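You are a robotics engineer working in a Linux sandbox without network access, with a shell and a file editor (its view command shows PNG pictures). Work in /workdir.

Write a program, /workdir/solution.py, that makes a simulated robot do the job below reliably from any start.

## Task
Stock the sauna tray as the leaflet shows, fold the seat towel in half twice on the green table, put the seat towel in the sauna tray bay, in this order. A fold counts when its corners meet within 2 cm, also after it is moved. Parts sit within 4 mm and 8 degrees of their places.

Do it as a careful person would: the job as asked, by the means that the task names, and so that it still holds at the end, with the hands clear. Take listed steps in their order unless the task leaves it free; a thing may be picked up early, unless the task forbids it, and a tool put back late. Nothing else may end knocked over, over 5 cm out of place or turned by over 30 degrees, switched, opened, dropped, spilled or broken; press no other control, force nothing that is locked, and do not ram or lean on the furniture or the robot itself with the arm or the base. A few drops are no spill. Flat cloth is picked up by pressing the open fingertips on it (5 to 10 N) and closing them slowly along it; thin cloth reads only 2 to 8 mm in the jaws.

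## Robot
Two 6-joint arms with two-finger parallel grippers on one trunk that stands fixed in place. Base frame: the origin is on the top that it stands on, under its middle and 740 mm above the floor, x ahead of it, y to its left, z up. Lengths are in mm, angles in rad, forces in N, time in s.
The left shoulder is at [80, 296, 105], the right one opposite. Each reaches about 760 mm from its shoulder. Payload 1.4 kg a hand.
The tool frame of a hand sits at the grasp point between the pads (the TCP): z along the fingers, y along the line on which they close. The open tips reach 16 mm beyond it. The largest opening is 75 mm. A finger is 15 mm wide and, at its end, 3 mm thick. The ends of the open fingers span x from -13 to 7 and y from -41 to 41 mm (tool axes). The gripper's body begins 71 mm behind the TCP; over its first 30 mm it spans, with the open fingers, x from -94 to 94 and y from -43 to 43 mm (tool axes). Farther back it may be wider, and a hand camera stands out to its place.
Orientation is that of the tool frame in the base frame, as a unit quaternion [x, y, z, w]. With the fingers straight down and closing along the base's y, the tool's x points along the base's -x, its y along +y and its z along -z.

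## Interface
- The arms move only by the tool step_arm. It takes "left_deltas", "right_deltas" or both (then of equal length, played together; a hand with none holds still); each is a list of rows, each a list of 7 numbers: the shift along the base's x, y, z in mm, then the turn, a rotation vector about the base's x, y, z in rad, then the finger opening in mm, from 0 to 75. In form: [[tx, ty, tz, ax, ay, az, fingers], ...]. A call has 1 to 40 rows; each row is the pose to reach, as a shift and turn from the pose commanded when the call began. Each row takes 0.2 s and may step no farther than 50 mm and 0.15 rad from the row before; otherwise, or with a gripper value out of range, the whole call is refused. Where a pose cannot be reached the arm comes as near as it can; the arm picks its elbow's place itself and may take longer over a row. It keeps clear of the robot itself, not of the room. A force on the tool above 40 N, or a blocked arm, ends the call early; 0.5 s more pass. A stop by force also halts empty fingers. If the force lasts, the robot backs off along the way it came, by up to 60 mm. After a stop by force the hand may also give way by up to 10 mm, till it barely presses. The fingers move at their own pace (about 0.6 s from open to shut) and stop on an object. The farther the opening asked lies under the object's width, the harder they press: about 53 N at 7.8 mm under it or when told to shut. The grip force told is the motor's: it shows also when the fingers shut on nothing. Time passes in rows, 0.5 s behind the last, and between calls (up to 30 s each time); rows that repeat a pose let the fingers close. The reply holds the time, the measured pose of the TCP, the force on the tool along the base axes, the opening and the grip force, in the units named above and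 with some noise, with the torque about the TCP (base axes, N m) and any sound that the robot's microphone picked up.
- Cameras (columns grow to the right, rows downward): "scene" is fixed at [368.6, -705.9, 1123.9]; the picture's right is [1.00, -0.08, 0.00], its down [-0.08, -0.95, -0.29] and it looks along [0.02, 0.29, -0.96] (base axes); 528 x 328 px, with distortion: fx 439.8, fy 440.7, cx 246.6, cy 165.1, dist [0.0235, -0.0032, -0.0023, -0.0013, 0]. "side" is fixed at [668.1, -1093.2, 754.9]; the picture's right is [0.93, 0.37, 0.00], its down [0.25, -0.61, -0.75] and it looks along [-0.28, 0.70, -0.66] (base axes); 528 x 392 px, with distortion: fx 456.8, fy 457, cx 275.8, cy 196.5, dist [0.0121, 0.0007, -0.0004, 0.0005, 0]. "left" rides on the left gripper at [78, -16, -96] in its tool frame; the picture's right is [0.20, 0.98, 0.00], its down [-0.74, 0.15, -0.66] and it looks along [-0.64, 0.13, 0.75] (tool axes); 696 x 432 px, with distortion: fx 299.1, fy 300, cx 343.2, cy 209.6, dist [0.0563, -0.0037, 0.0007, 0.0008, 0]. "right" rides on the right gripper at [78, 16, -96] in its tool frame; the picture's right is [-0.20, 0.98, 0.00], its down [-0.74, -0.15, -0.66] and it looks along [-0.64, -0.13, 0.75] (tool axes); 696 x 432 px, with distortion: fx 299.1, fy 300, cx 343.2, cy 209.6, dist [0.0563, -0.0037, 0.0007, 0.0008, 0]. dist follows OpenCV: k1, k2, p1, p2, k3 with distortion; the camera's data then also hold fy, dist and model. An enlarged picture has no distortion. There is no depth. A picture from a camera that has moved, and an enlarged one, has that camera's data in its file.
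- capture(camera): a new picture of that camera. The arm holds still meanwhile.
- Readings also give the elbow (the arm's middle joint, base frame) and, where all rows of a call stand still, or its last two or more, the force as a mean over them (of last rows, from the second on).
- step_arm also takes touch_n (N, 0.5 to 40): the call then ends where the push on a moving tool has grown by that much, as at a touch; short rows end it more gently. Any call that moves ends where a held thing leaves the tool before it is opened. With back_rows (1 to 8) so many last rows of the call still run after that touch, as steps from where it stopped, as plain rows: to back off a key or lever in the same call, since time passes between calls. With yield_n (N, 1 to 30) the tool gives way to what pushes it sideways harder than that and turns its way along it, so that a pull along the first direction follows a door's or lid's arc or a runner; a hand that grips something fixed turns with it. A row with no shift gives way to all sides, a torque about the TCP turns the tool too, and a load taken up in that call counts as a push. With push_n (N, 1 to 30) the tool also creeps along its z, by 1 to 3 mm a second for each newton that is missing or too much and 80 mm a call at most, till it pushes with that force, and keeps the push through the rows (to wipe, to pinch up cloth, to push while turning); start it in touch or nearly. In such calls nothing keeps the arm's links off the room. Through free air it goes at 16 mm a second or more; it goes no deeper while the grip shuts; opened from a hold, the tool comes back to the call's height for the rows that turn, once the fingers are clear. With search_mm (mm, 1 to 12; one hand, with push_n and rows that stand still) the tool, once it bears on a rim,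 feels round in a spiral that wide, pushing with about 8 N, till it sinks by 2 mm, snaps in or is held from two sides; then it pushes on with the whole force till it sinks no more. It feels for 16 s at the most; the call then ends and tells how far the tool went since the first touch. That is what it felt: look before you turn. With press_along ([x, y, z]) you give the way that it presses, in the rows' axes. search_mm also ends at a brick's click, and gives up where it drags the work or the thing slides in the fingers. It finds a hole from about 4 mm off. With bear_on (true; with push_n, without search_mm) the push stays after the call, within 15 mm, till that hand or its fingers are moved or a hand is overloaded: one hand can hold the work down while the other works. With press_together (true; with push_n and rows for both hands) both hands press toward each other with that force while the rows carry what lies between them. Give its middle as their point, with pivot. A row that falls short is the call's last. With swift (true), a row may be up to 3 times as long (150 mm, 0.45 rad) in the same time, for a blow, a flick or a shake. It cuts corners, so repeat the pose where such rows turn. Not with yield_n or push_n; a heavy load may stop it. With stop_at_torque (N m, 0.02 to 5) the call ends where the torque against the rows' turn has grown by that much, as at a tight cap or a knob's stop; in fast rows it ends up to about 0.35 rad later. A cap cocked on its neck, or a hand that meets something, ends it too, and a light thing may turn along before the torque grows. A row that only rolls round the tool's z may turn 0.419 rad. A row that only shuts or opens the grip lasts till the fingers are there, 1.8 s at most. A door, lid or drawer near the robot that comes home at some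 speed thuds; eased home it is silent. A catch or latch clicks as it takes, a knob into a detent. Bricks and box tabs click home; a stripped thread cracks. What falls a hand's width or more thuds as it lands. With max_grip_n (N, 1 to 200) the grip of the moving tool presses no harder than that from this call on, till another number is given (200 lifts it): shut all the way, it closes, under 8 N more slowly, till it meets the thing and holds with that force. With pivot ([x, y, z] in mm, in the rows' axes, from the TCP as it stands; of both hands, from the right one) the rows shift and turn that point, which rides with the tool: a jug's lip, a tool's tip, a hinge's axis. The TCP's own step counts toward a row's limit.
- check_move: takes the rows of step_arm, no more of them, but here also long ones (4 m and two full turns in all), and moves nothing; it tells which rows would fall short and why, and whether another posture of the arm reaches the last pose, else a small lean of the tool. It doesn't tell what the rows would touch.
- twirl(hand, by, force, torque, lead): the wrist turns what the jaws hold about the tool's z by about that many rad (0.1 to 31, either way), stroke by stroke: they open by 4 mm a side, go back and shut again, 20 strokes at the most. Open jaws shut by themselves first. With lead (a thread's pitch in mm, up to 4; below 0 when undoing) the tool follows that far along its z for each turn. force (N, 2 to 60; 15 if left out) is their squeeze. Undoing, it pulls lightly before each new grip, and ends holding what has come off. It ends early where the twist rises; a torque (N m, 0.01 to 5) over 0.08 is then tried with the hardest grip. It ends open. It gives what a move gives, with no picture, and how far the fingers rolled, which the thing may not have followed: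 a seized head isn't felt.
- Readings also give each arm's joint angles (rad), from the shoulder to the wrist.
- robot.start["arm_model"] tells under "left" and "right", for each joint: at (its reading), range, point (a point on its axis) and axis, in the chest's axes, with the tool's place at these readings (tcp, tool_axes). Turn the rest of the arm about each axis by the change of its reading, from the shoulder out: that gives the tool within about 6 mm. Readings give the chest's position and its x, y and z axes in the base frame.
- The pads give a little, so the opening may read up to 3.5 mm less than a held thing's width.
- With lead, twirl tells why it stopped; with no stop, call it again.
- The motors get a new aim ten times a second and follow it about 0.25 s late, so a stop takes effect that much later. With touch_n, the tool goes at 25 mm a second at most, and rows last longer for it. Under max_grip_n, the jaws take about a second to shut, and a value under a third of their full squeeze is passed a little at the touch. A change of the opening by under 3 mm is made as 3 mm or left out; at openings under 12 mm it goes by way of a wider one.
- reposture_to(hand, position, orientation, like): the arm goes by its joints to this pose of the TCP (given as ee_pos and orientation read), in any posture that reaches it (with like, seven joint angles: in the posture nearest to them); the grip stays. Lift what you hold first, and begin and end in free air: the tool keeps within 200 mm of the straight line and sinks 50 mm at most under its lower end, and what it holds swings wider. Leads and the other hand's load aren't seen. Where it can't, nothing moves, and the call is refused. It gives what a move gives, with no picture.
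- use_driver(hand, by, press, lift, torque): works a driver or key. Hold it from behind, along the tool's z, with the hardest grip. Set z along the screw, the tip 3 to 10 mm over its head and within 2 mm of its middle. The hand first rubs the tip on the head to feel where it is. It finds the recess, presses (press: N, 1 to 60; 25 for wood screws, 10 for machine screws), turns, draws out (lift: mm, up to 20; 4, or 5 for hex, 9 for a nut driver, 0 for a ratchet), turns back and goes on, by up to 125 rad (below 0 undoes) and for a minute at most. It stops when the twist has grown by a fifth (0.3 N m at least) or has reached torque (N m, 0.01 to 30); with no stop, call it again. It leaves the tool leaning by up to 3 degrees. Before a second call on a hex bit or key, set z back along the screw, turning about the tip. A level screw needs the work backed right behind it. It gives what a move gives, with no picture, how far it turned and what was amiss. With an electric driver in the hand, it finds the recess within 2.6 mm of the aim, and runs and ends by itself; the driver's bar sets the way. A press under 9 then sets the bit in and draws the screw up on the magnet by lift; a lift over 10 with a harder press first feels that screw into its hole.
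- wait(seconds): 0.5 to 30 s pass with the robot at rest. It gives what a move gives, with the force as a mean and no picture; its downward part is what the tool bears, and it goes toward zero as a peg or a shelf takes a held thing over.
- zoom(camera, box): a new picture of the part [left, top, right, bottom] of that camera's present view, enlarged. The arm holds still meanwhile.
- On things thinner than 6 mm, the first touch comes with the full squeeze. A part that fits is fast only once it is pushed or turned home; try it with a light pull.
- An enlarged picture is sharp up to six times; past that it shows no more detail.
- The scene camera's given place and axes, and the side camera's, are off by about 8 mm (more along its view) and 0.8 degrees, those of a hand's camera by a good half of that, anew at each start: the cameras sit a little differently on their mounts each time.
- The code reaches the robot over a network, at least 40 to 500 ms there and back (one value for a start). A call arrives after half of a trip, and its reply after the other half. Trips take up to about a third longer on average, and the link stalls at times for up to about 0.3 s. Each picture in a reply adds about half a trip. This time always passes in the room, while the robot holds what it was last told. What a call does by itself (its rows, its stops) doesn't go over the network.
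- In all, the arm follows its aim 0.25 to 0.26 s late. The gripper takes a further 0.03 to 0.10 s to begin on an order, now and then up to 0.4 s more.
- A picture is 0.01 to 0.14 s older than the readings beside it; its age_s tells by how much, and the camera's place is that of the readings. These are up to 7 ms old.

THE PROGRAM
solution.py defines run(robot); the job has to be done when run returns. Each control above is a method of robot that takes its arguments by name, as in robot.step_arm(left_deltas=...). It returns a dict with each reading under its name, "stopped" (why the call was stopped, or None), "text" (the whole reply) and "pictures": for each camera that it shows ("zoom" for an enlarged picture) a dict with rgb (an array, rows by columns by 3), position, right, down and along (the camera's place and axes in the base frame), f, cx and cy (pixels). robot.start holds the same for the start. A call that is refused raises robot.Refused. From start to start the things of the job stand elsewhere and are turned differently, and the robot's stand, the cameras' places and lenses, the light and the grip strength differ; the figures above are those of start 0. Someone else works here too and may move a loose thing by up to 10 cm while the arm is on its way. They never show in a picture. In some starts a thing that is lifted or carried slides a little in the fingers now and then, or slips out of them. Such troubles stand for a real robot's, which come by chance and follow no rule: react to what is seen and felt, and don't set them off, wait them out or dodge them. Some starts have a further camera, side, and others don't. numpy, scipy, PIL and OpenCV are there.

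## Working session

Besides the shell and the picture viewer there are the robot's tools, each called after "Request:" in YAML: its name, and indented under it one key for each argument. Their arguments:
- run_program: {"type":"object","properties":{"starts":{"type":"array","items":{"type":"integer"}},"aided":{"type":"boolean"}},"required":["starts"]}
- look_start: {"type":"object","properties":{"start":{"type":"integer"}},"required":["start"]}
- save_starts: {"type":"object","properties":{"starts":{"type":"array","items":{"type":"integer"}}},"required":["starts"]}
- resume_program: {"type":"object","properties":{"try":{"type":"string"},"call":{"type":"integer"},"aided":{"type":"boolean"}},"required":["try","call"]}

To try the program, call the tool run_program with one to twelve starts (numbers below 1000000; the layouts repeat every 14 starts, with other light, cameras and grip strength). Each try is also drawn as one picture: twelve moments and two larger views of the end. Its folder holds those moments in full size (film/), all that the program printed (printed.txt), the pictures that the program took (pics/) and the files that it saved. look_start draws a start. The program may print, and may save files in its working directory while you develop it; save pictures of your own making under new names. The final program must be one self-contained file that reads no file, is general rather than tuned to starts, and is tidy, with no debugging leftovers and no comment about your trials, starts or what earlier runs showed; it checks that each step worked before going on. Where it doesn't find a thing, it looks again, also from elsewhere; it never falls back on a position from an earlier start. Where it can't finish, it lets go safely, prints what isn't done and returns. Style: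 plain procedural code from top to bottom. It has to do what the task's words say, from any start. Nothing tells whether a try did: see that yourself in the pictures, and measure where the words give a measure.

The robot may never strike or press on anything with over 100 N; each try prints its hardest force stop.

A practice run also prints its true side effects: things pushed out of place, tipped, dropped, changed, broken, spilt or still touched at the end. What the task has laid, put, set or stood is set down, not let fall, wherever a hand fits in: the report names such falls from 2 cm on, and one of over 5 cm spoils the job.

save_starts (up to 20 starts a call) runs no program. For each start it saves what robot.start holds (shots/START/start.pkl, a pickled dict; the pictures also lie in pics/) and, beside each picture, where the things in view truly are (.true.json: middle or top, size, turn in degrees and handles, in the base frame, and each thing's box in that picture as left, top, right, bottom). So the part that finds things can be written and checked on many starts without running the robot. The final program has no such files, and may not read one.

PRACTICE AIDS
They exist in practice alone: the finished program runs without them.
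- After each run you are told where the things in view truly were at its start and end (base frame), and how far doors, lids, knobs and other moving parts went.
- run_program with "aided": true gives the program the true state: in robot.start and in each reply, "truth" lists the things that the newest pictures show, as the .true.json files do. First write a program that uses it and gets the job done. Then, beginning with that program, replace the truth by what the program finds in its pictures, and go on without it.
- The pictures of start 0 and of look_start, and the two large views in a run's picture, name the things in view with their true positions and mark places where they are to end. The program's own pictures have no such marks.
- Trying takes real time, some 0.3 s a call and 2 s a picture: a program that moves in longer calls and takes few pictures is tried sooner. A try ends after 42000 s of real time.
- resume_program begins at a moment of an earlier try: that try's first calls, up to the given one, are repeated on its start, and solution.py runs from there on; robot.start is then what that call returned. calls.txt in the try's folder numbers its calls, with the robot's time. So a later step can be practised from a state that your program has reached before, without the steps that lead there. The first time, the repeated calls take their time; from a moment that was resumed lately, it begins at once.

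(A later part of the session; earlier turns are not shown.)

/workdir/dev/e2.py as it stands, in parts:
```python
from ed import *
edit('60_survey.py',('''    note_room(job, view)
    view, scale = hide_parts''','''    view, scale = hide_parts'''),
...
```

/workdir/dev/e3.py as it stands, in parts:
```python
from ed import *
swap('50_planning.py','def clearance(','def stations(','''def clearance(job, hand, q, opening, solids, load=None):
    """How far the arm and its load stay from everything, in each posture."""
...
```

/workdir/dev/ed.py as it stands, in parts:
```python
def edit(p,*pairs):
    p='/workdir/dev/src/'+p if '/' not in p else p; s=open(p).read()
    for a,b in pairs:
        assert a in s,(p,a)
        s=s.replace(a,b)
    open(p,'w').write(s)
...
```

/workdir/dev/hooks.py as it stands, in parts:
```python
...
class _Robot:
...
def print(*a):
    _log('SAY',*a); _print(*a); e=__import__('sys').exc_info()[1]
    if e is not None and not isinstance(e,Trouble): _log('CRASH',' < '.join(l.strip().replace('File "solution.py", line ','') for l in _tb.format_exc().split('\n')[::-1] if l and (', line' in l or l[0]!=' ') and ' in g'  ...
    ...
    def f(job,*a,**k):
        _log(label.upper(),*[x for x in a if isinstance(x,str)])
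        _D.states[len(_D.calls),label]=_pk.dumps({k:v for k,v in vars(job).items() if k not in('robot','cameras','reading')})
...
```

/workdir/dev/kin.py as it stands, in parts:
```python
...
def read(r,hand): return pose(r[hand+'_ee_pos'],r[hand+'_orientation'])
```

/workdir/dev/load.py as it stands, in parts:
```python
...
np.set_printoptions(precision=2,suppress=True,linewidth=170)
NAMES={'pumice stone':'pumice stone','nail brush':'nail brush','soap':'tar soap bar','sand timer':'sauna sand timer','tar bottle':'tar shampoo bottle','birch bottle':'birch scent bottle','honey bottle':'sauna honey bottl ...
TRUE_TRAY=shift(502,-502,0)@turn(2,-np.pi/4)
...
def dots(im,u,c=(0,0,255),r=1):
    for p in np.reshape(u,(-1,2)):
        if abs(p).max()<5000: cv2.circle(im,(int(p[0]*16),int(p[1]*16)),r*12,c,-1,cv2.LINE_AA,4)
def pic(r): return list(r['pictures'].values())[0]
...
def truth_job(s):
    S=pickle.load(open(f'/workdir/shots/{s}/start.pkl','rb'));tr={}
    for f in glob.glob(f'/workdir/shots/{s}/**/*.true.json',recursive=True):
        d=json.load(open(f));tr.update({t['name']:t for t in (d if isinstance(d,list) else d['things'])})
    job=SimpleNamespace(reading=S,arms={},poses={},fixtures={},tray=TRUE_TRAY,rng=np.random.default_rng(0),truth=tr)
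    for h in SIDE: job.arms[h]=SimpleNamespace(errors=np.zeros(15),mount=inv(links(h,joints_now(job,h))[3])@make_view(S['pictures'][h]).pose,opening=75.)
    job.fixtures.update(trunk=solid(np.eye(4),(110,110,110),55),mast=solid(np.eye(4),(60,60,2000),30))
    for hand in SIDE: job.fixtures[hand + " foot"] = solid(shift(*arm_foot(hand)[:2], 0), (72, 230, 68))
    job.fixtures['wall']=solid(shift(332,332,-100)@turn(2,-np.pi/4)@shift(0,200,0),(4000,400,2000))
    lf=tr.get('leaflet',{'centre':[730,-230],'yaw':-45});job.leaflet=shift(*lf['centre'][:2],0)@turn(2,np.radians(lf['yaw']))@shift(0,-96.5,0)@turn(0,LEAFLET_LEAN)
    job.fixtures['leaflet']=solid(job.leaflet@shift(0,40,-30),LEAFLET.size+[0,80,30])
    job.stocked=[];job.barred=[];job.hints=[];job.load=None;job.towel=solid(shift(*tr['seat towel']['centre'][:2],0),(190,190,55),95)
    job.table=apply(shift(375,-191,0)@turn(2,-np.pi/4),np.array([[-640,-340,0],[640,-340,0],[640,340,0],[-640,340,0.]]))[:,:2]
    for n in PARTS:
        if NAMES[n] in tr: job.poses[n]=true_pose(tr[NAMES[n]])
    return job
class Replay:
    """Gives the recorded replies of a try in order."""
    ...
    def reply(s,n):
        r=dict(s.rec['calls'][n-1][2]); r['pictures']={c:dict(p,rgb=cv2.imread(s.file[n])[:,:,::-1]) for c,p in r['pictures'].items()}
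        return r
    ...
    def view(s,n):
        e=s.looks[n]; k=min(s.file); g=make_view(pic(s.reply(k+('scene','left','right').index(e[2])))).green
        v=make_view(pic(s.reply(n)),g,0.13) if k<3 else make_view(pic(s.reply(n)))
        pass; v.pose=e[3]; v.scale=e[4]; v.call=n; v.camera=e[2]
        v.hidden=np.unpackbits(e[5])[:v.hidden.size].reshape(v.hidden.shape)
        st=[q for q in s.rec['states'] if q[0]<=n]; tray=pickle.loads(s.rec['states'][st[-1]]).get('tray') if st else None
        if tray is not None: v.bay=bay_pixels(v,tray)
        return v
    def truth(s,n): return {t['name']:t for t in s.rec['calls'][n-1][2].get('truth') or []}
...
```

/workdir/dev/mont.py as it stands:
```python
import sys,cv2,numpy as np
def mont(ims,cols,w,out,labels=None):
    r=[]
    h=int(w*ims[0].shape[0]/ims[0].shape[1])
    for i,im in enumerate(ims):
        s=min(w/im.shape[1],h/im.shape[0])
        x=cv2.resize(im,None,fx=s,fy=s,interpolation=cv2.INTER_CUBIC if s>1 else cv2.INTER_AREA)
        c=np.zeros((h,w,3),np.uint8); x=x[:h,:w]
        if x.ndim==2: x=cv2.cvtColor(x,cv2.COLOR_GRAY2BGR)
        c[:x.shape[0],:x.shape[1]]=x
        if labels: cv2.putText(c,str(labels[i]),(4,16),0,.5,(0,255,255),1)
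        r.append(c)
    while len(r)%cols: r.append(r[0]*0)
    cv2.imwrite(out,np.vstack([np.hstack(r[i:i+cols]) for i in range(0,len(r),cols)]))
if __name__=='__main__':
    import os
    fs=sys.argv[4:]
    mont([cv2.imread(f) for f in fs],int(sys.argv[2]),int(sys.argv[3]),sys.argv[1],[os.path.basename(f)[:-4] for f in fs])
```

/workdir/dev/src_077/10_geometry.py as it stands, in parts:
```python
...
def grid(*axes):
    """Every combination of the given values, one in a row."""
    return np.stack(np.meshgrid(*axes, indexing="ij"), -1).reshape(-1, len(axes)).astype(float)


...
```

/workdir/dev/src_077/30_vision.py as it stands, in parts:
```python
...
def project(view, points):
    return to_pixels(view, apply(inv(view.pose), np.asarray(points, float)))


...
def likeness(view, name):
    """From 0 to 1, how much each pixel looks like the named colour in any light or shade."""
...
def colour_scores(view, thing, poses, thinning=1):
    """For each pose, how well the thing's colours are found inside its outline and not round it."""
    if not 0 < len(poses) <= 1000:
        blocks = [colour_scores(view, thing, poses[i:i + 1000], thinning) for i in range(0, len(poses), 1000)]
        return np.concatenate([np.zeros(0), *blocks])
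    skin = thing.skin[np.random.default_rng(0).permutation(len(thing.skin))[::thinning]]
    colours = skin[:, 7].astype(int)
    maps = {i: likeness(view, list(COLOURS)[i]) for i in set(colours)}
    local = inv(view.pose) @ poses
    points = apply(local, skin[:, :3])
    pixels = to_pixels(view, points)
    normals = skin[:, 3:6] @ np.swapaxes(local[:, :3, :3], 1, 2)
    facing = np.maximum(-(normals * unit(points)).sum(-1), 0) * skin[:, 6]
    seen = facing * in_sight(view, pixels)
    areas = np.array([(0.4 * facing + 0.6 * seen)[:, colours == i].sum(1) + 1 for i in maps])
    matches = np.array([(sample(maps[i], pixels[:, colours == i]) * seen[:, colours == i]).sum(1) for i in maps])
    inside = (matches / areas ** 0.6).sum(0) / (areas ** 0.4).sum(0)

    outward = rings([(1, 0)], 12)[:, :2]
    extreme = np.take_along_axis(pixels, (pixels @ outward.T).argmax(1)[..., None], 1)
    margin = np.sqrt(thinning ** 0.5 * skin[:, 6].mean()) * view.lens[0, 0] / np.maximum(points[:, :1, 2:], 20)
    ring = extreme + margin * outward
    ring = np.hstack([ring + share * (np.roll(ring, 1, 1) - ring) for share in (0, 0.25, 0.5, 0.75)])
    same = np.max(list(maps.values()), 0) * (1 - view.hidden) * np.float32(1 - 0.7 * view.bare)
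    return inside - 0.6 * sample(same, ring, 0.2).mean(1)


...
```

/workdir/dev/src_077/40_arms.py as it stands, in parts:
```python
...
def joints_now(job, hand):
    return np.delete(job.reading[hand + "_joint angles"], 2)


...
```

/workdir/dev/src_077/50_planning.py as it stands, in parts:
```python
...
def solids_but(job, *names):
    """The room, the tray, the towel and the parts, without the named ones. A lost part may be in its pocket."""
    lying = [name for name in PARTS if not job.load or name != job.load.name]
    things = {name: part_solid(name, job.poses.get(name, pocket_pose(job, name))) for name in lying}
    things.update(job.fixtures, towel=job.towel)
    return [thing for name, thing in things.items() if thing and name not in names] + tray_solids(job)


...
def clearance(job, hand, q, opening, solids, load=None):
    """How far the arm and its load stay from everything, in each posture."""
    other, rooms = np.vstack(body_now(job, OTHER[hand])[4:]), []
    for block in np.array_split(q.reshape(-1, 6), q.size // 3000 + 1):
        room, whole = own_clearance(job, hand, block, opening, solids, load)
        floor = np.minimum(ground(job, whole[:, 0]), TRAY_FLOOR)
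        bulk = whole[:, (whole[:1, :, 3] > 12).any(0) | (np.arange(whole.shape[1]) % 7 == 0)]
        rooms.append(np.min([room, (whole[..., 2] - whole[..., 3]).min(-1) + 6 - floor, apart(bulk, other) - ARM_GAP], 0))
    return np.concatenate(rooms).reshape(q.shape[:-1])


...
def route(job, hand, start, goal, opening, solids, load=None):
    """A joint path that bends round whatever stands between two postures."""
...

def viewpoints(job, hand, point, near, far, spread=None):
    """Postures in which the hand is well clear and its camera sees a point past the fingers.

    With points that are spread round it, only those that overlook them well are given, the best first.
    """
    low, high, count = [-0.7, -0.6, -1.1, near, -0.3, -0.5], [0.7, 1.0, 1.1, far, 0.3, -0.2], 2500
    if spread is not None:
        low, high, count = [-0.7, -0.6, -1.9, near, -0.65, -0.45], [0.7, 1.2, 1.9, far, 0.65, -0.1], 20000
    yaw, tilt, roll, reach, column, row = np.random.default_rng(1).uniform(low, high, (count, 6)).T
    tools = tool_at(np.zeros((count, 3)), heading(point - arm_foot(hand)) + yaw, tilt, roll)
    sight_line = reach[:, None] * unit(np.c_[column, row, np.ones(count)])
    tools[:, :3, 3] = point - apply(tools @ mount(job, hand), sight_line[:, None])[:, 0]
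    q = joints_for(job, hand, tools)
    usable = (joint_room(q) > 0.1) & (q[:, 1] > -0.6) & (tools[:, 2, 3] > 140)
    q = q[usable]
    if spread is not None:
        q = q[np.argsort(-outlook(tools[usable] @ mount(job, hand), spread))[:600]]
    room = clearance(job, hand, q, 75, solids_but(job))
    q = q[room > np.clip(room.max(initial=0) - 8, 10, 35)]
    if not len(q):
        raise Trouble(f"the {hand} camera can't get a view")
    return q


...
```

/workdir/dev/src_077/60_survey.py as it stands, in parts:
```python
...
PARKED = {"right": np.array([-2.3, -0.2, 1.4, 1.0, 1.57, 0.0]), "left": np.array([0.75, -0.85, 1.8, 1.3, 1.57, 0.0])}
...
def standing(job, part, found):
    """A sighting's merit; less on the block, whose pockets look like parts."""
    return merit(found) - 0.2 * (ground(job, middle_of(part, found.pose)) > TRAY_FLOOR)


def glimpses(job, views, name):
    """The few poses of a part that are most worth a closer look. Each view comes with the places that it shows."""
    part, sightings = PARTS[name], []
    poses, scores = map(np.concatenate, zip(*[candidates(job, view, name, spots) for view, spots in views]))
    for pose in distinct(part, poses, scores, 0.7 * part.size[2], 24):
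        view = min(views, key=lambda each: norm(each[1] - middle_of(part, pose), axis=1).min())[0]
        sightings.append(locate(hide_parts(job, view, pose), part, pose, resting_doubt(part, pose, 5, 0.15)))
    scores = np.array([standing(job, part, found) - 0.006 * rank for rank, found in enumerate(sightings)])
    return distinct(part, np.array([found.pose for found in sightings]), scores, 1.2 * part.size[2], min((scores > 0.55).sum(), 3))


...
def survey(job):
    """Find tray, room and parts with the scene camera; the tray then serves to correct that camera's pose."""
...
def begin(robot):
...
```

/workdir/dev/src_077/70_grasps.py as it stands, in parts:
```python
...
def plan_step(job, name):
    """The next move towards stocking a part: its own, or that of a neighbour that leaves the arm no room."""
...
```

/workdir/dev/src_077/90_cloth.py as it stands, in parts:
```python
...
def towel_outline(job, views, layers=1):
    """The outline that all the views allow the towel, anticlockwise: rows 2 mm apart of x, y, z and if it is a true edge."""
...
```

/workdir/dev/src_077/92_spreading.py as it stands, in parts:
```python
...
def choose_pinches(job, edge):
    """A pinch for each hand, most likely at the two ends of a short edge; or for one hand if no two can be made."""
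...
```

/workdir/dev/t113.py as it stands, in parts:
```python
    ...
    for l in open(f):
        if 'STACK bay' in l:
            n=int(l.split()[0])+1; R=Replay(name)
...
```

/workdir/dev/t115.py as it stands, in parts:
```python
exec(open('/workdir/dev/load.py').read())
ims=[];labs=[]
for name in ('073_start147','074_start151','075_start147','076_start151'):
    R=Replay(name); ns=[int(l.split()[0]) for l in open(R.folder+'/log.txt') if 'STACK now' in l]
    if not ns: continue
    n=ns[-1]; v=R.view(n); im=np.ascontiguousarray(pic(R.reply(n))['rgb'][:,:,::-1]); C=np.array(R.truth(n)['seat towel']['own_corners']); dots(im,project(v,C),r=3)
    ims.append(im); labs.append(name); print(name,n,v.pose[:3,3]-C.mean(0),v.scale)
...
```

View /workdir/tmp/m.png

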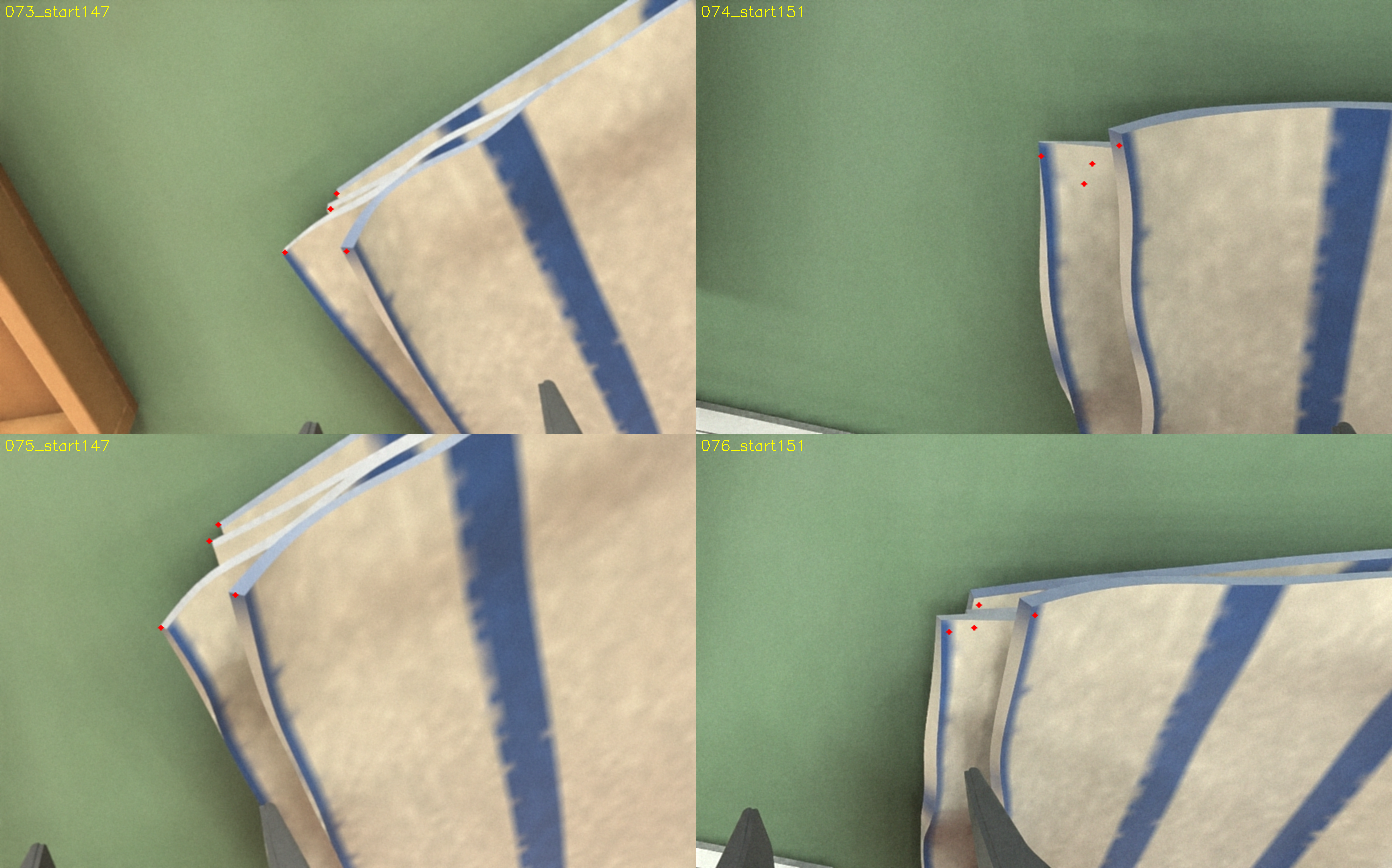

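```bash
cd /workdir; cat > dev/ends.py <<'EOF'
# ends.py RUN...: the packet on the table, in the fingers and in the bay
exec(open('/workdir/dev/load.py').read())
ims=[];labs=[]
for name in sys.argv[1:]:
    R=Replay(name); log=open(R.folder+'/log.txt').read().split('\n'); last=lambda k:[int(l.split()[0]) for l in log if k in l][-1]
    for n in (last('STACK fold2')+1,last('TOOK'),last('GRIP'),last('STACK bay')):
        v=R.view(n); im=np.ascontiguousarray(pic(R.reply(n))['rgb'][:,:,::-1]); C=np.array(R.truth(n)['seat towel']['own_corners']); P=project(v,C); dots(im,P,r=2)
        if v.camera=='scene':
            c=project(v,np.array([R.truth(n)['seat towel']['centre']]))[0]*0.6+0.4*P.mean(0); s=int(125*v.scale); im=cv2.getRectSubPix(im,(int(3.2*s),2*s),tuple(c))
        ims.append(im); labs.append(name[4:]+' %d'%n)
mont(ims,4,420,'/workdir/tmp/m.png',labs)
EOF
python dev/ends.py 077_start156 077_start159 077_start165 077_start168
```

```text
(no output)
```

View /workdir/tmp/m.png

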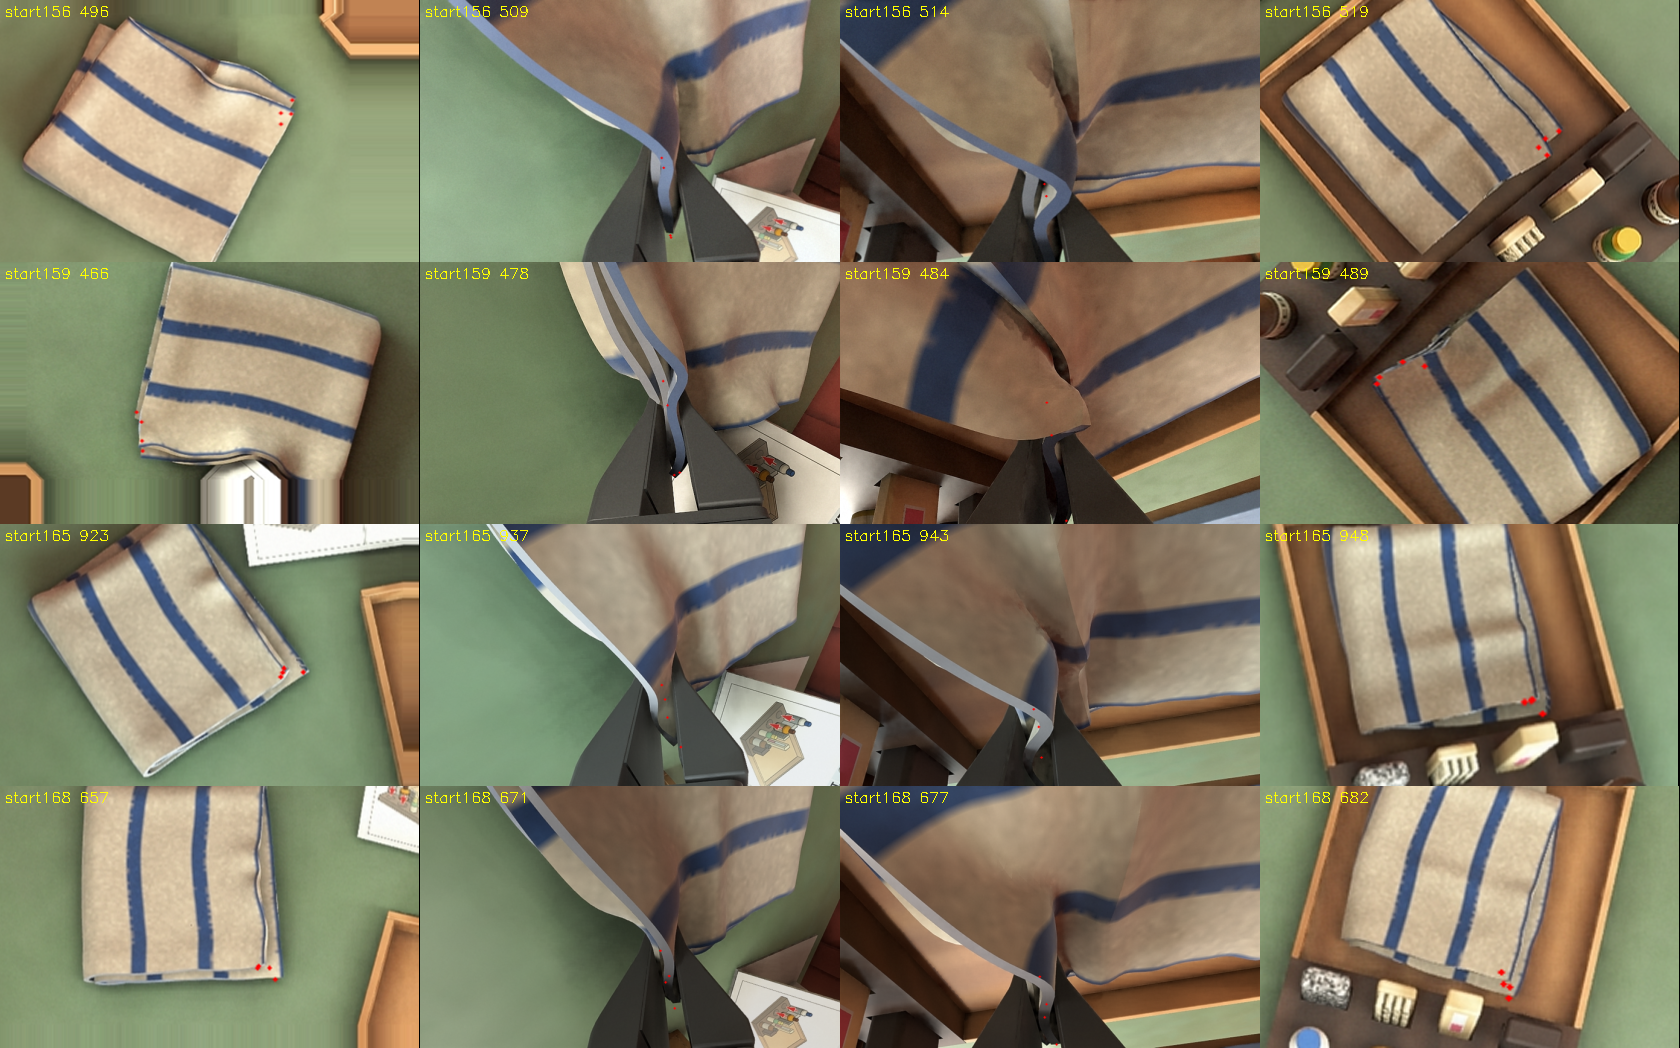

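```bash
cd /workdir/dev && python - <<'EOF'
from ed import *
edit('30_vision.py',('''    if not 0 < len(poses) <= 1000:
        blocks = [colour_scores(view, thing, poses[i:i + 1000], thinning) for i in range(0, len(poses), 1000)]''','''    if not 0 < len(poses) <= 200:
        blocks = [colour_scores(view, thing, poses[i:i + 200], thinning) for i in range(0, len(poses), 200)]'''))
edit('60_survey.py',('''    scores = np.array([standing(job, part, found) - 0.006''','''    for view, _ in views:
        view.likeness.clear()
    scores = np.array([standing(job, part, found) - 0.006'''))
edit('50_planning.py',('q.size // 3000 + 1','q.size // 1200 + 1'))
EOF
cd /workdir; cat > dev/t116.py <<'EOF'
exec(open('/workdir/dev/load.py').read())
import resource,tracemalloc
rss=lambda: resource.getrusage(0).ru_maxrss//1024
R=Replay('077_start169'); print('base',rss()); tracemalloc.start()
def step(label,f):
    tracemalloc.reset_peak(); t=time.time()
    try: f()
    except (EOFError,Trouble) as e: print(repr(e))
    print(label,'peak',tracemalloc.get_traced_memory()[1]>>20,'rss',rss(),'%.1f s'%(time.time()-t))
job=begin(R); n=[k[0] for k in R.rec['states'] if k[1]=='survey'][0]; job=R.job(n); job.tray=None
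step('survey',lambda:survey(job))
n=[k[0] for k in R.rec['states'] if k[1]=='stock'][0]; job=R.job(n)
step('viewpoints',lambda:viewpoints(job,'right',np.array([300,-100,0.]),250,400,np.array([300,-100,0.])+40*grid([-1,1],[-1,0,1],[-1,-.5,0,1])))
step('plan',lambda:plan_step(job,'pumice stone'))
step('plan timer',lambda:plan_step(job,'sand timer'))
step('route',lambda:route(job,'right',joints_now(job,'right'),PARKED['right'],75,solids_but(job)))
R=Replay('077_start156'); n=[k[0] for k in R.rec['states'] if k[1]=='spread'][0]; job=R.job(n)
v=R.view(n+2); step('outline',lambda:towel_outline(job,[v,v,v])); e=towel_outline(job,[v]); step('choose',lambda:choose_pinches(job,e))
EOF
python dev/t116.py
```

```text
base 111
survey peak 135 rss 264 47.2 s
viewpoints peak 32 rss 264 0.1 s
plan peak 31 rss 264 0.8 s
plan timer peak 99 rss 269 36.4 s
route peak 25 rss 269 0.0 s
outline peak 90 rss 269 0.1 s
choose peak 77 rss 269 1.1 s
```

```bash
cd /workdir; sed -n '/PLACE_FRAMES/,$p' runs/077_start163/log.txt | grep -v -E " corner" | awk '/FIRST_FOLD/{c++} c==1' | grep -v "push_n" | cut -c1-140 | sed -n '1,200p' | grep -B9 -m1 "would meet"; tail -22 runs/077_start163/log.txt | grep -v "  step" | cut -c1-150; cat dev/dry.py; cat dev/t102.py; cat dev/src/15_body.py; grep -h "match" runs/077*/log.txt runs/070*/log.txt | cut -c1-100
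```

```text
409 t880   step r 20 d 53.1 202.4 -115.4 at 457 -139 297 F -2 -0 -1 gap 2.6 48.3  
410 t882   step l 9 d 49.6 101.2 -95.1 at 242 82 216 F 1 -2 1 gap 2.4 50.3  
410 t882   step r 9 d 48.3 96.3 -89.6 at 506 -42 207 F -1 1 0 gap 2.6 48.1  
411 t882  outline l411 597 TRUE 242 89 208 | 523 -35 201 | 461 -254 3 | 146 -152 3 open 0.67
412 t882  outline r412 377 TRUE 242 89 208 | 523 -35 201 | 461 -254 3 | 146 -152 3 open 0.67
413 t888   step l 13 d -69.6 -140.5 -112.0 at 171 -56 104 F 0 1 -1 gap 2.4 49.7  
413 t888   step r 13 d -64.4 -131.9 -105.7 at 444 -170 105 F 1 1 -0 gap 2.6 47.9  
414 t888  outline l414 825 TRUE 177 -44 94 | 456 -168 88 | 462 -253 3 | 146 -152 3 open 0.57
415 t888  outline r415 340 TRUE 177 -44 94 | 456 -168 88 | 462 -253 3 | 146 -152 3 open 0.57
415 t888 SAY Trying again: the arms would meet.
811 t1833 PINCHED left 4.8 3.8 -3.9 1.2 yaw -160 lean 18
812 t1833 TOOK left []  gap 4.8
813 t1837 TAKE_TIP right
813 t1837 FREE_HANDS
813 t1837 RELEASE left
815 t1841 RELEASE right
816 t1846 RELEASE left
816 t1846 RELEASE right
817 t1847 RELEASE left
817 t1847 RELEASE right
817 t1847 RELEASE left
817 t1847 RELEASE right
817 t1847 SAY Stopped because the right hand has no room to pinch the towel. Not done: the towel is not folded twice; the towel is not laid in the bay
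817 t1847 END cpu 166 rss 501 8
# kinematic stand-in for the robot: no pictures, arms go where told
exec(open('/workdir/dev/load.py').read())
def dry(job,verbose=True):
    G=globals()
    def play(job,paths,openings=None,**o):
        job.reading=dict(job.reading); b={h:np.vstack(body_now(job,h))[None] for h in SIDE}; rs=[]
        for h,p in paths.items():
            op=np.broadcast_to((openings or {}).get(h,job.arms[h].opening),len(p))[-1]; job.arms[h].opening=op
            r,w=own_clearance(job,h,p,max(op,4),solids_but(job,'towel')); b[h]=w; job.room=min(getattr(job,'room',99),r.min())
            q=p[-1]
            if 'push_n' in o and len(set(np.round(p[:,0],6)))==1: q=joints_for(job,h,shift(0,0,min(0,24-true_links(job,h,q)[3][2,3]))@true_links(job,h,q)[3])
            job.reading[h+'_joint angles']=np.insert(q,2,0); job.reading[h+'_finger_gap']=op or job.dry_gap; job.reading[h+'_grasp_force']=55
            T=tool_now(job,h); rs.append('%s %s lean %.0f room %.0f'%(h[0],T[:3,3].round(),np.degrees(np.arccos(-T[2,2])),r.min()))
        job.pair=min(getattr(job,'pair',99),apart(b['left'],b['right']).min())
        if verbose: print(len(p),' | '.join(rs),'pair %.0f'%apart(b['left'],b['right']).min())
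    G['play']=play; job.dry_gap=4.3
def rect(T,sx,sy,layers):
    c=apply(T,np.array([[0,-sy/2,0],[sx,-sy/2,0],[sx,sy/2,0],[0,sy/2,0.]])); 
    P=np.vstack([np.linspace(a,b,int(norm(b-a)/2),endpoint=False) for a,b in zip(c,np.roll(c,-1,0))]); P[:,2]=5*layers
    return np.c_[P,np.ones(len(P))]
exec(open('/workdir/dev/dry.py').read())
R=Replay('070_start147'); job=R.job(390); dry(job,True); job.dry_gap=5
B=job.bench
edge=rect(B,335,190,2); edge[:,:3]+=B[:3,1]*95
near,far=corners_of(edge,B,-1),corners_of(edge,B,1)
def nearby_tip(job,hand,tip,layers): print('LOOK',hand,(inv(B)@tool_now(job,hand))[:3,3]); return tip
second_fold(job,near,far)
print(job.room,job.pair)


def spheres(start, end, count):
    """Rows of centre and radius along a line."""
    return np.linspace(start, end, count, dtype=float)


def moved(T, balls):
    centres = apply(T, balls[:, :3])
    return np.concatenate([centres, np.broadcast_to(balls[:, 3:], centres.shape[:-1] + (1,))], -1)


def hand_spheres(hand, opening):
    """The convex pieces of a hand in its tool frame, each as rows of centre and radius."""
    slices = [(14, -8, 2, 3), (4, -16, 3, 3), (-8, -27, 5, 4), (-22, -39, 7, 4), (-38, -56, 10, 4), (-55, -82, 13, 4)]
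    finger = [spheres((7 - r, opening / 2 + r, z, r), (back + r, opening / 2 + r, z, r), n) for z, back, r, n in slices]
    fingers = [np.vstack(rows) * [1, side, 1, 1] for side in (-1, 1) for rows in (finger[:4], finger[3:])]
    rail = np.c_[grid(np.linspace(-82, -7, 4), np.linspace(-31, 31, 4), [-82]), np.full(16, 15)]
    motor = np.vstack([spheres((-44, 0, -112, 32), (-44, 0, -170, 38), 4), spheres((-80, -14, -108, 17), (-80, 14, -108, 17), 2)])
    camera = np.array([[86, 17 * SIDE[hand], -110, 20.0]])
    return fingers + [rail, motor, camera, spheres((-10, 0, -125, 8), (75, 14 * SIDE[hand], -122, 8), 7)]


# Upper arm, forearm and wrist in their own frames, and the foot that they stand on.
LINK_SPHERES = [np.vstack([[0, 0, 0, 54], np.c_[grid([0], [-14, 14], np.linspace(38, UPPER_ARM, 7)), np.full(14, 33)]]),
                np.vstack([spheres((0, 0, 0, 45), (60, 0, 60, 42), 3), spheres((100, 0, 60, 38), (245, 0, 60, 40), 5)]),
                np.vstack([spheres((0, 0, 0, 40), (65, 0, -WRIST_DROP, 40), 4), [[25, 0, -WRIST_DROP, 38]]])]
FOOT_SPHERES = spheres((0, 0, -75, 55), (0, 0, 0, 55), 3)
349 t823 match True 0.7 0.6 1.5 2.8 1.6 -0.2 | 0.0 -2.1 -3.4 0.2 -0.4 -0.1
324 t640 match True 0.1 0.2 0.6 -2.9 1.6 -0.4 | -0.3 -2.1 -2.9 0.8 -0.6 -1.0
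305 t649 match True -0.1 -0.1 1.1 1.4 -2.4 2.1 | 8.1 1.2 -6.7 -0.4 -0.3 -1.0
274 t591 match True 0.4 1.4 -0.2 -3.6 1.7 -0.0 | 1.5 2.9 -1.9 -0.2 -1.5 0.2
372 t734 match True 0.3 0.4 0.5 -0.1 -0.3 -3.9 | 5.1 0.8 -2.4 -0.4 -0.2 -0.5
334 t692 match True -0.4 0.5 0.8 1.9 -0.8 3.6 | -2.5 -5.7 -0.7 -0.1 0.0 -1.1
296 t452 match True -0.4 0.2 0.7 -3.8 -0.2 -1.6 | -2.6 3.0 -0.4 -0.4 -0.6 -0.6
806 t889 match True 0.3 0.6 0.4 0.8 0.7 -0.9 | 0.2 -0.0 -0.1 -0.7 -0.5 -0.1
306 t503 match True 0.6 -0.0 0.8 2.1 -2.5 1.7 | 13.7 -0.9 -5.6 -0.2 -0.0 -0.8
621 t1079 match True 0.8 0.9 0.1 0.5 2.5 -2.8 | 3.4 4.1 1.8 0.1 -0.4 -0.5
278 t513 match True 0.7 0.6 -0.4 -2.8 1.5 0.5 | 3.9 1.6 -0.7 -0.1 -0.4 -0.8
386 t694 match True 1.0 0.6 0.7 2.0 1.3 -1.9 | 3.4 -0.1 0.5 0.2 -0.2 -0.5
309 t540 match True 0.3 0.2 0.2 -0.4 0.6 4.7 | 5.7 -0.2 -3.7 -0.8 -0.5 -1.0
```

```bash
cd /workdir && wc -l dev/src/*.py && cat dev/src/95_folding.py
```

```text
   127 dev/src/10_geometry.py
    28 dev/src/15_body.py
   142 dev/src/20_things.py
   249 dev/src/30_vision.py
   160 dev/src/40_arms.py
   168 dev/src/50_planning.py
   397 dev/src/60_survey.py
   178 dev/src/70_grasps.py
   382 dev/src/80_stocking.py
   299 dev/src/90_cloth.py
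   183 dev/src/92_spreading.py
   158 dev/src/95_folding.py
    54 dev/src/99_run.py
  2525 total


# ---------------------------------------------------------------- folding the towel

MIRROR_X, MIRROR_Y = np.diag([-1.0, 1, 1, 1]), np.diag([1.0, -1, 1, 1])
PACKET = TOWEL_SIDES / 2
# Round the second fold, the inner layer gains twice this on the outer one; the first fold shares that out to both its ends.
GAIN = 11.0


def take_edge(job, corners, yaws):
    """Pinch a corner with each hand in turn, at headings that are given in the edge's frame, and better the corners by the closer looks.

    On a short edge the left hand leans back to make room. Gives the edge's frame and the grips in it.
    """
    ahead = heading(edge_frame(corners)[:3, 0])
    plans = {"left": take_tip(job, "left", corners["left"], ahead + yaws["left"])}
    if span(corners) < 250:
        draw(job, {"left": [shift(0, 0, 5) @ turning("left", plans["left"].grip, 0.1, 0.33)]}, 10)
    plans["right"] = take_tip(job, "right", corners["right"], ahead + yaws["right"], corners["right"].layers)
    corners.update({hand: plan.tip for hand, plan in plans.items()})
    frame = edge_frame(corners)
    return frame, widened({hand: inv(frame) @ plan.grip for hand, plan in plans.items()}, 4)


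def widened(grips, more):
    return {hand: shift(0, -SIDE[hand] * more / 2, 0) @ grip for hand, grip in grips.items()}


def move_edge(job, grips, frames, step=22):
    draw(job, {hand: frames @ grip for hand, grip in grips.items()}, step)


def sight_corners(job, frame, end, corners, layers):
    """Better the corners at an end of the frame by what each hand's own camera sees."""
    for hand in SIDE:
        corner = corners_of(towel_outline(job, [look(job, hand)], layers), frame, end)[hand]
        if corner.square:
            corners[hand] = corner


def close_fold(job, grips, frame, end, rest):
    """Bring the edge in the fingers to a height over the frame, which lies at the towel's near end (-1) or far end (1)."""
    move_edge(job, grips, frame @ shift([-30 * end, 0], 0, [rest + 30, rest + 13]), 10)
    move_edge(job, grips, frame @ shift([0], 0, [rest]), 5)


def turning(hand, grip, share, tilt):
    """The grip turned a share of the way to facing the other hand, and tipped by tilt or more, both about the fingertips."""
    tips, tilt = grip @ shift(0, 0, TIP_LENGTH), np.maximum(tilt + np.arcsin(grip[2, 0]), 0)
    yaw = share * (SIDE[hand] * np.pi / 2 - heading(-grip[:3, 0]))
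    return shift(*tips[:3, 3]) @ turn(2, yaw) @ shift(*-tips[:3, 3]) @ tips @ turn(1, -tilt) @ shift(0, 0, -TIP_LENGTH)


def first_fold(job, corners):
    """Hang the towel by its short edge, lay its lower half across the bench, and bring the edge back over it."""
    picked, grips = take_edge(job, corners, {"left": -2.5, "right": -1.4})
    grips["left"] = turning("left", grips["left"], 0, 0.2)
    start, lower = job.bench @ shift(PACKET[0], 0, 0) @ turn(2, np.pi / 2), {}
    move_edge(job, grips, picked @ shift([20, 40, 30], 0, [90, 220, 400]))
    move_edge(job, grips, blend(picked @ shift(30, 0, 400), start @ shift(-110, -40, 400), 3)[1:], 16)
    move_edge(job, grips, start @ shift([-80, 40, 210], [-35, 0, 0], [360, 335, 190]), 16)
    sight_corners(job, start, -1, lower, 1)
    move_edge(job, grips, start @ shift([60], 0, [80]), 16)
    sight_corners(job, start, -1, lower, 1)
    if len(lower) < 2 or abs(span(lower) - TOWEL_SIDES[0]) > 22:
        raise Trouble("the towel's lower corners do not lie flat")
    grips = widened(grips, np.clip(span(lower) - span(corners), -16, 6))
    close_fold(job, grips, edge_frame(lower) @ shift(1.5, -GAIN, 0) @ turn(2, -0.02), -1, 3 * TOWEL_THICKNESS)
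    let_down(job, {hand: start[:3, :3] @ [1, SIDE[hand], 0] for hand in SIDE})


def swayed(grip, angle):
    return grip @ shift(0, 0, TIP_LENGTH) @ turn(0, angle) @ shift(0, 0, -TIP_LENGTH)


def stroke_out(job, hand, outward):
    """Open the fingers outward, and stroke the packet's upturned edge flat with the inner one."""
    tool, lengths = tool_now(job, hand), np.linspace(5, 75, 14)
    drops = np.interp(lengths, [22, 35], [0, 3.8 * TOWEL_THICKNESS - (tool @ shift(0, 0, TIP_LENGTH))[2, 3]])
    poses = shift(*np.outer(outward[:2], lengths), drops) @ tool
    play(job, {hand: within_reach(job, hand, poses)}, {hand: np.minimum(4 + 2 * lengths, 44)})
    glide(job, {hand: [shift(0, 0, 50) @ poses[-1]]}, 14)


def second_fold(job, near, far):
    """Turn the near half of the strip over onto the far half; the hands turn with the corners, to their own mirror image.

    The right hand's fingers close along the strip, so that its two layers go round the fold without slack.
    That hand lets go last, over the lower corner as its own camera then sees it.
    """
    picked, grips = take_edge(job, near, {"left": -2.45, "right": np.pi / 2})
    corner = far["right"]
    beside = turn(2, heading(corner.point - near["right"].point)) @ shift(1, span(near) / 2 + 7, 0)
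    end, arc = shift(*corner.point[:2], 0) @ beside, np.array([[0.28, 0.66, 1], [0, 0, 0], [0.24, 0.62, 0.77]])
    turned = {"left": turning("left", grips["left"], np.array([0.1, 0.6, 1]), np.array([0.35, 0.55, 0.6])),
              "right": swayed(grips["right"], [-0.1, -0.25, -0.25])}
    rising = {hand: shift(*arc * (PACKET[0] - grip[0, 3])) @ turned[hand] for hand, grip in grips.items()}
    draw(job, {hand: [*picked @ poses, end @ MIRROR_X @ poses[1] @ MIRROR_Y] for hand, poses in rising.items()}, 16)
    grips = {"left": turning("left", grips["left"], 0, 0.38), "right": turned["right"][-1]}
    grips = {hand: MIRROR_X @ grip @ MIRROR_Y for hand, grip in grips.items()}
    move_edge(job, grips, end @ shift([-55, -28], 0, [68, 48]), 14)
    corner = nearby_tip(job, "right", corner, 2)
    move_edge(job, grips, shift(*corner.point[:2], [34, 23]) @ beside, 6)
    let_down(job, {"left": end[:3, :3] @ [-1, -1, 0]})
    corner = nearby_tip(job, "right", corner, 2)
    settle(job, "right", shift(*corner.point[:2], 23) @ beside @ grips["right"], 1.5, 2)
    stroke_out(job, "right", end[:3, 0])


def inspect_fold(job):
    """The near and far corners of the folded towel, if they make a rectangle of the right size."""
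    for edge in towel_outlines(job, 2 * job.folds):
        near, far = corners_of(edge, job.bench, -1), corners_of(edge, job.bench, 1)
        sides = np.array([[norm(far[hand].point - near[hand].point) for hand in SIDE], [span(near), span(far)]])
        if abs(sides.T - TOWEL_SIDES / [job.folds, 2]).max() < 24:
            return near, far
    job.folds = 0
    raise Trouble("the fold is not even")


def fold_towel(job):
    """Make the folds that the towel still lacks. Gives the corner at which its own corners meet."""
    if job.folds == 0:
        first_fold(job, spread(job))
        job.folds = 1
    if job.folds == 1:
        second_fold(job, *inspect_fold(job))
        job.folds = 2
    return inspect_fold(job)[1]["right"]


def check_bay(job):
    """See that the towel covers as much of the bay as it should when folded, and leaves the walls free."""
    view = look(job, "scene", around(TRAY, job.tray, 40))
    cloth = np.float32(view.colour[..., 1] - view.colour[..., 0] > -0.42)
    floor = grid(*np.outer(BAY_SIZE, np.linspace(-0.49, 0.49, 40)), [20]) + [*BAY_MIDDLE, 0]
    rim = edge_rectangle(*BAY_MIDDLE, TRAY_SIZE[2], *np.add(BAY_SIZE, 4), 5)[:, :3]
    covered = sample(cloth, project(view, apply(job.tray, floor))).mean()
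    overhung = sample(cv2.erode(cloth, np.ones((7, 7))), project(view, apply(job.tray, rim[rim[:, 1] > -50]))).mean()
    if not 0.8 < covered * np.prod(BAY_SIZE) / PACKET.prod() < 1.5 or overhung > 0.15:
        raise Trouble("the towel does not lie squarely in the bay")


def stow(job, corner):
    """Scoop up the corner where the folded towel's layers end, and draw it over the bay's wall to its opposite corner."""
    check_tray(job)
    plan = take_tip(job, "right", corner, heading(corner.inward) - 0.75 * np.pi, 4)
    picked = shift(*plan.tip.point[:2], 0) @ turn(2, heading(plan.tip.inward) - 0.75 * np.pi)
    place = job.tray @ shift(*BAY_MIDDLE + PACKET * [0.5, -0.5] - [14, 2], TRAY_FLOOR)
    grip = inv(picked) @ plan.grip
    move_edge(job, {"right": grip}, picked @ shift([0], -10, 30), 8)
    grip = tool_at((grip @ shift(0, 0, TIP_LENGTH))[:3, 3] * [1, 1, 0], heading(-grip[:3, 0]), 0.3) @ shift(0, 0, -TIP_LENGTH)
    move_edge(job, {"right": grip}, np.array([picked @ shift(40, -40, 110), *place @ shift([-150, -50], [160, 48], [130, 70])]), 14)
    move_edge(job, {"right": grip}, place @ shift([0], 0, 4 * TOWEL_THICKNESS), 8)
    let_down(job, {"right": place[:3, 1]})
    park(job, "right")
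    check_bay(job)
```

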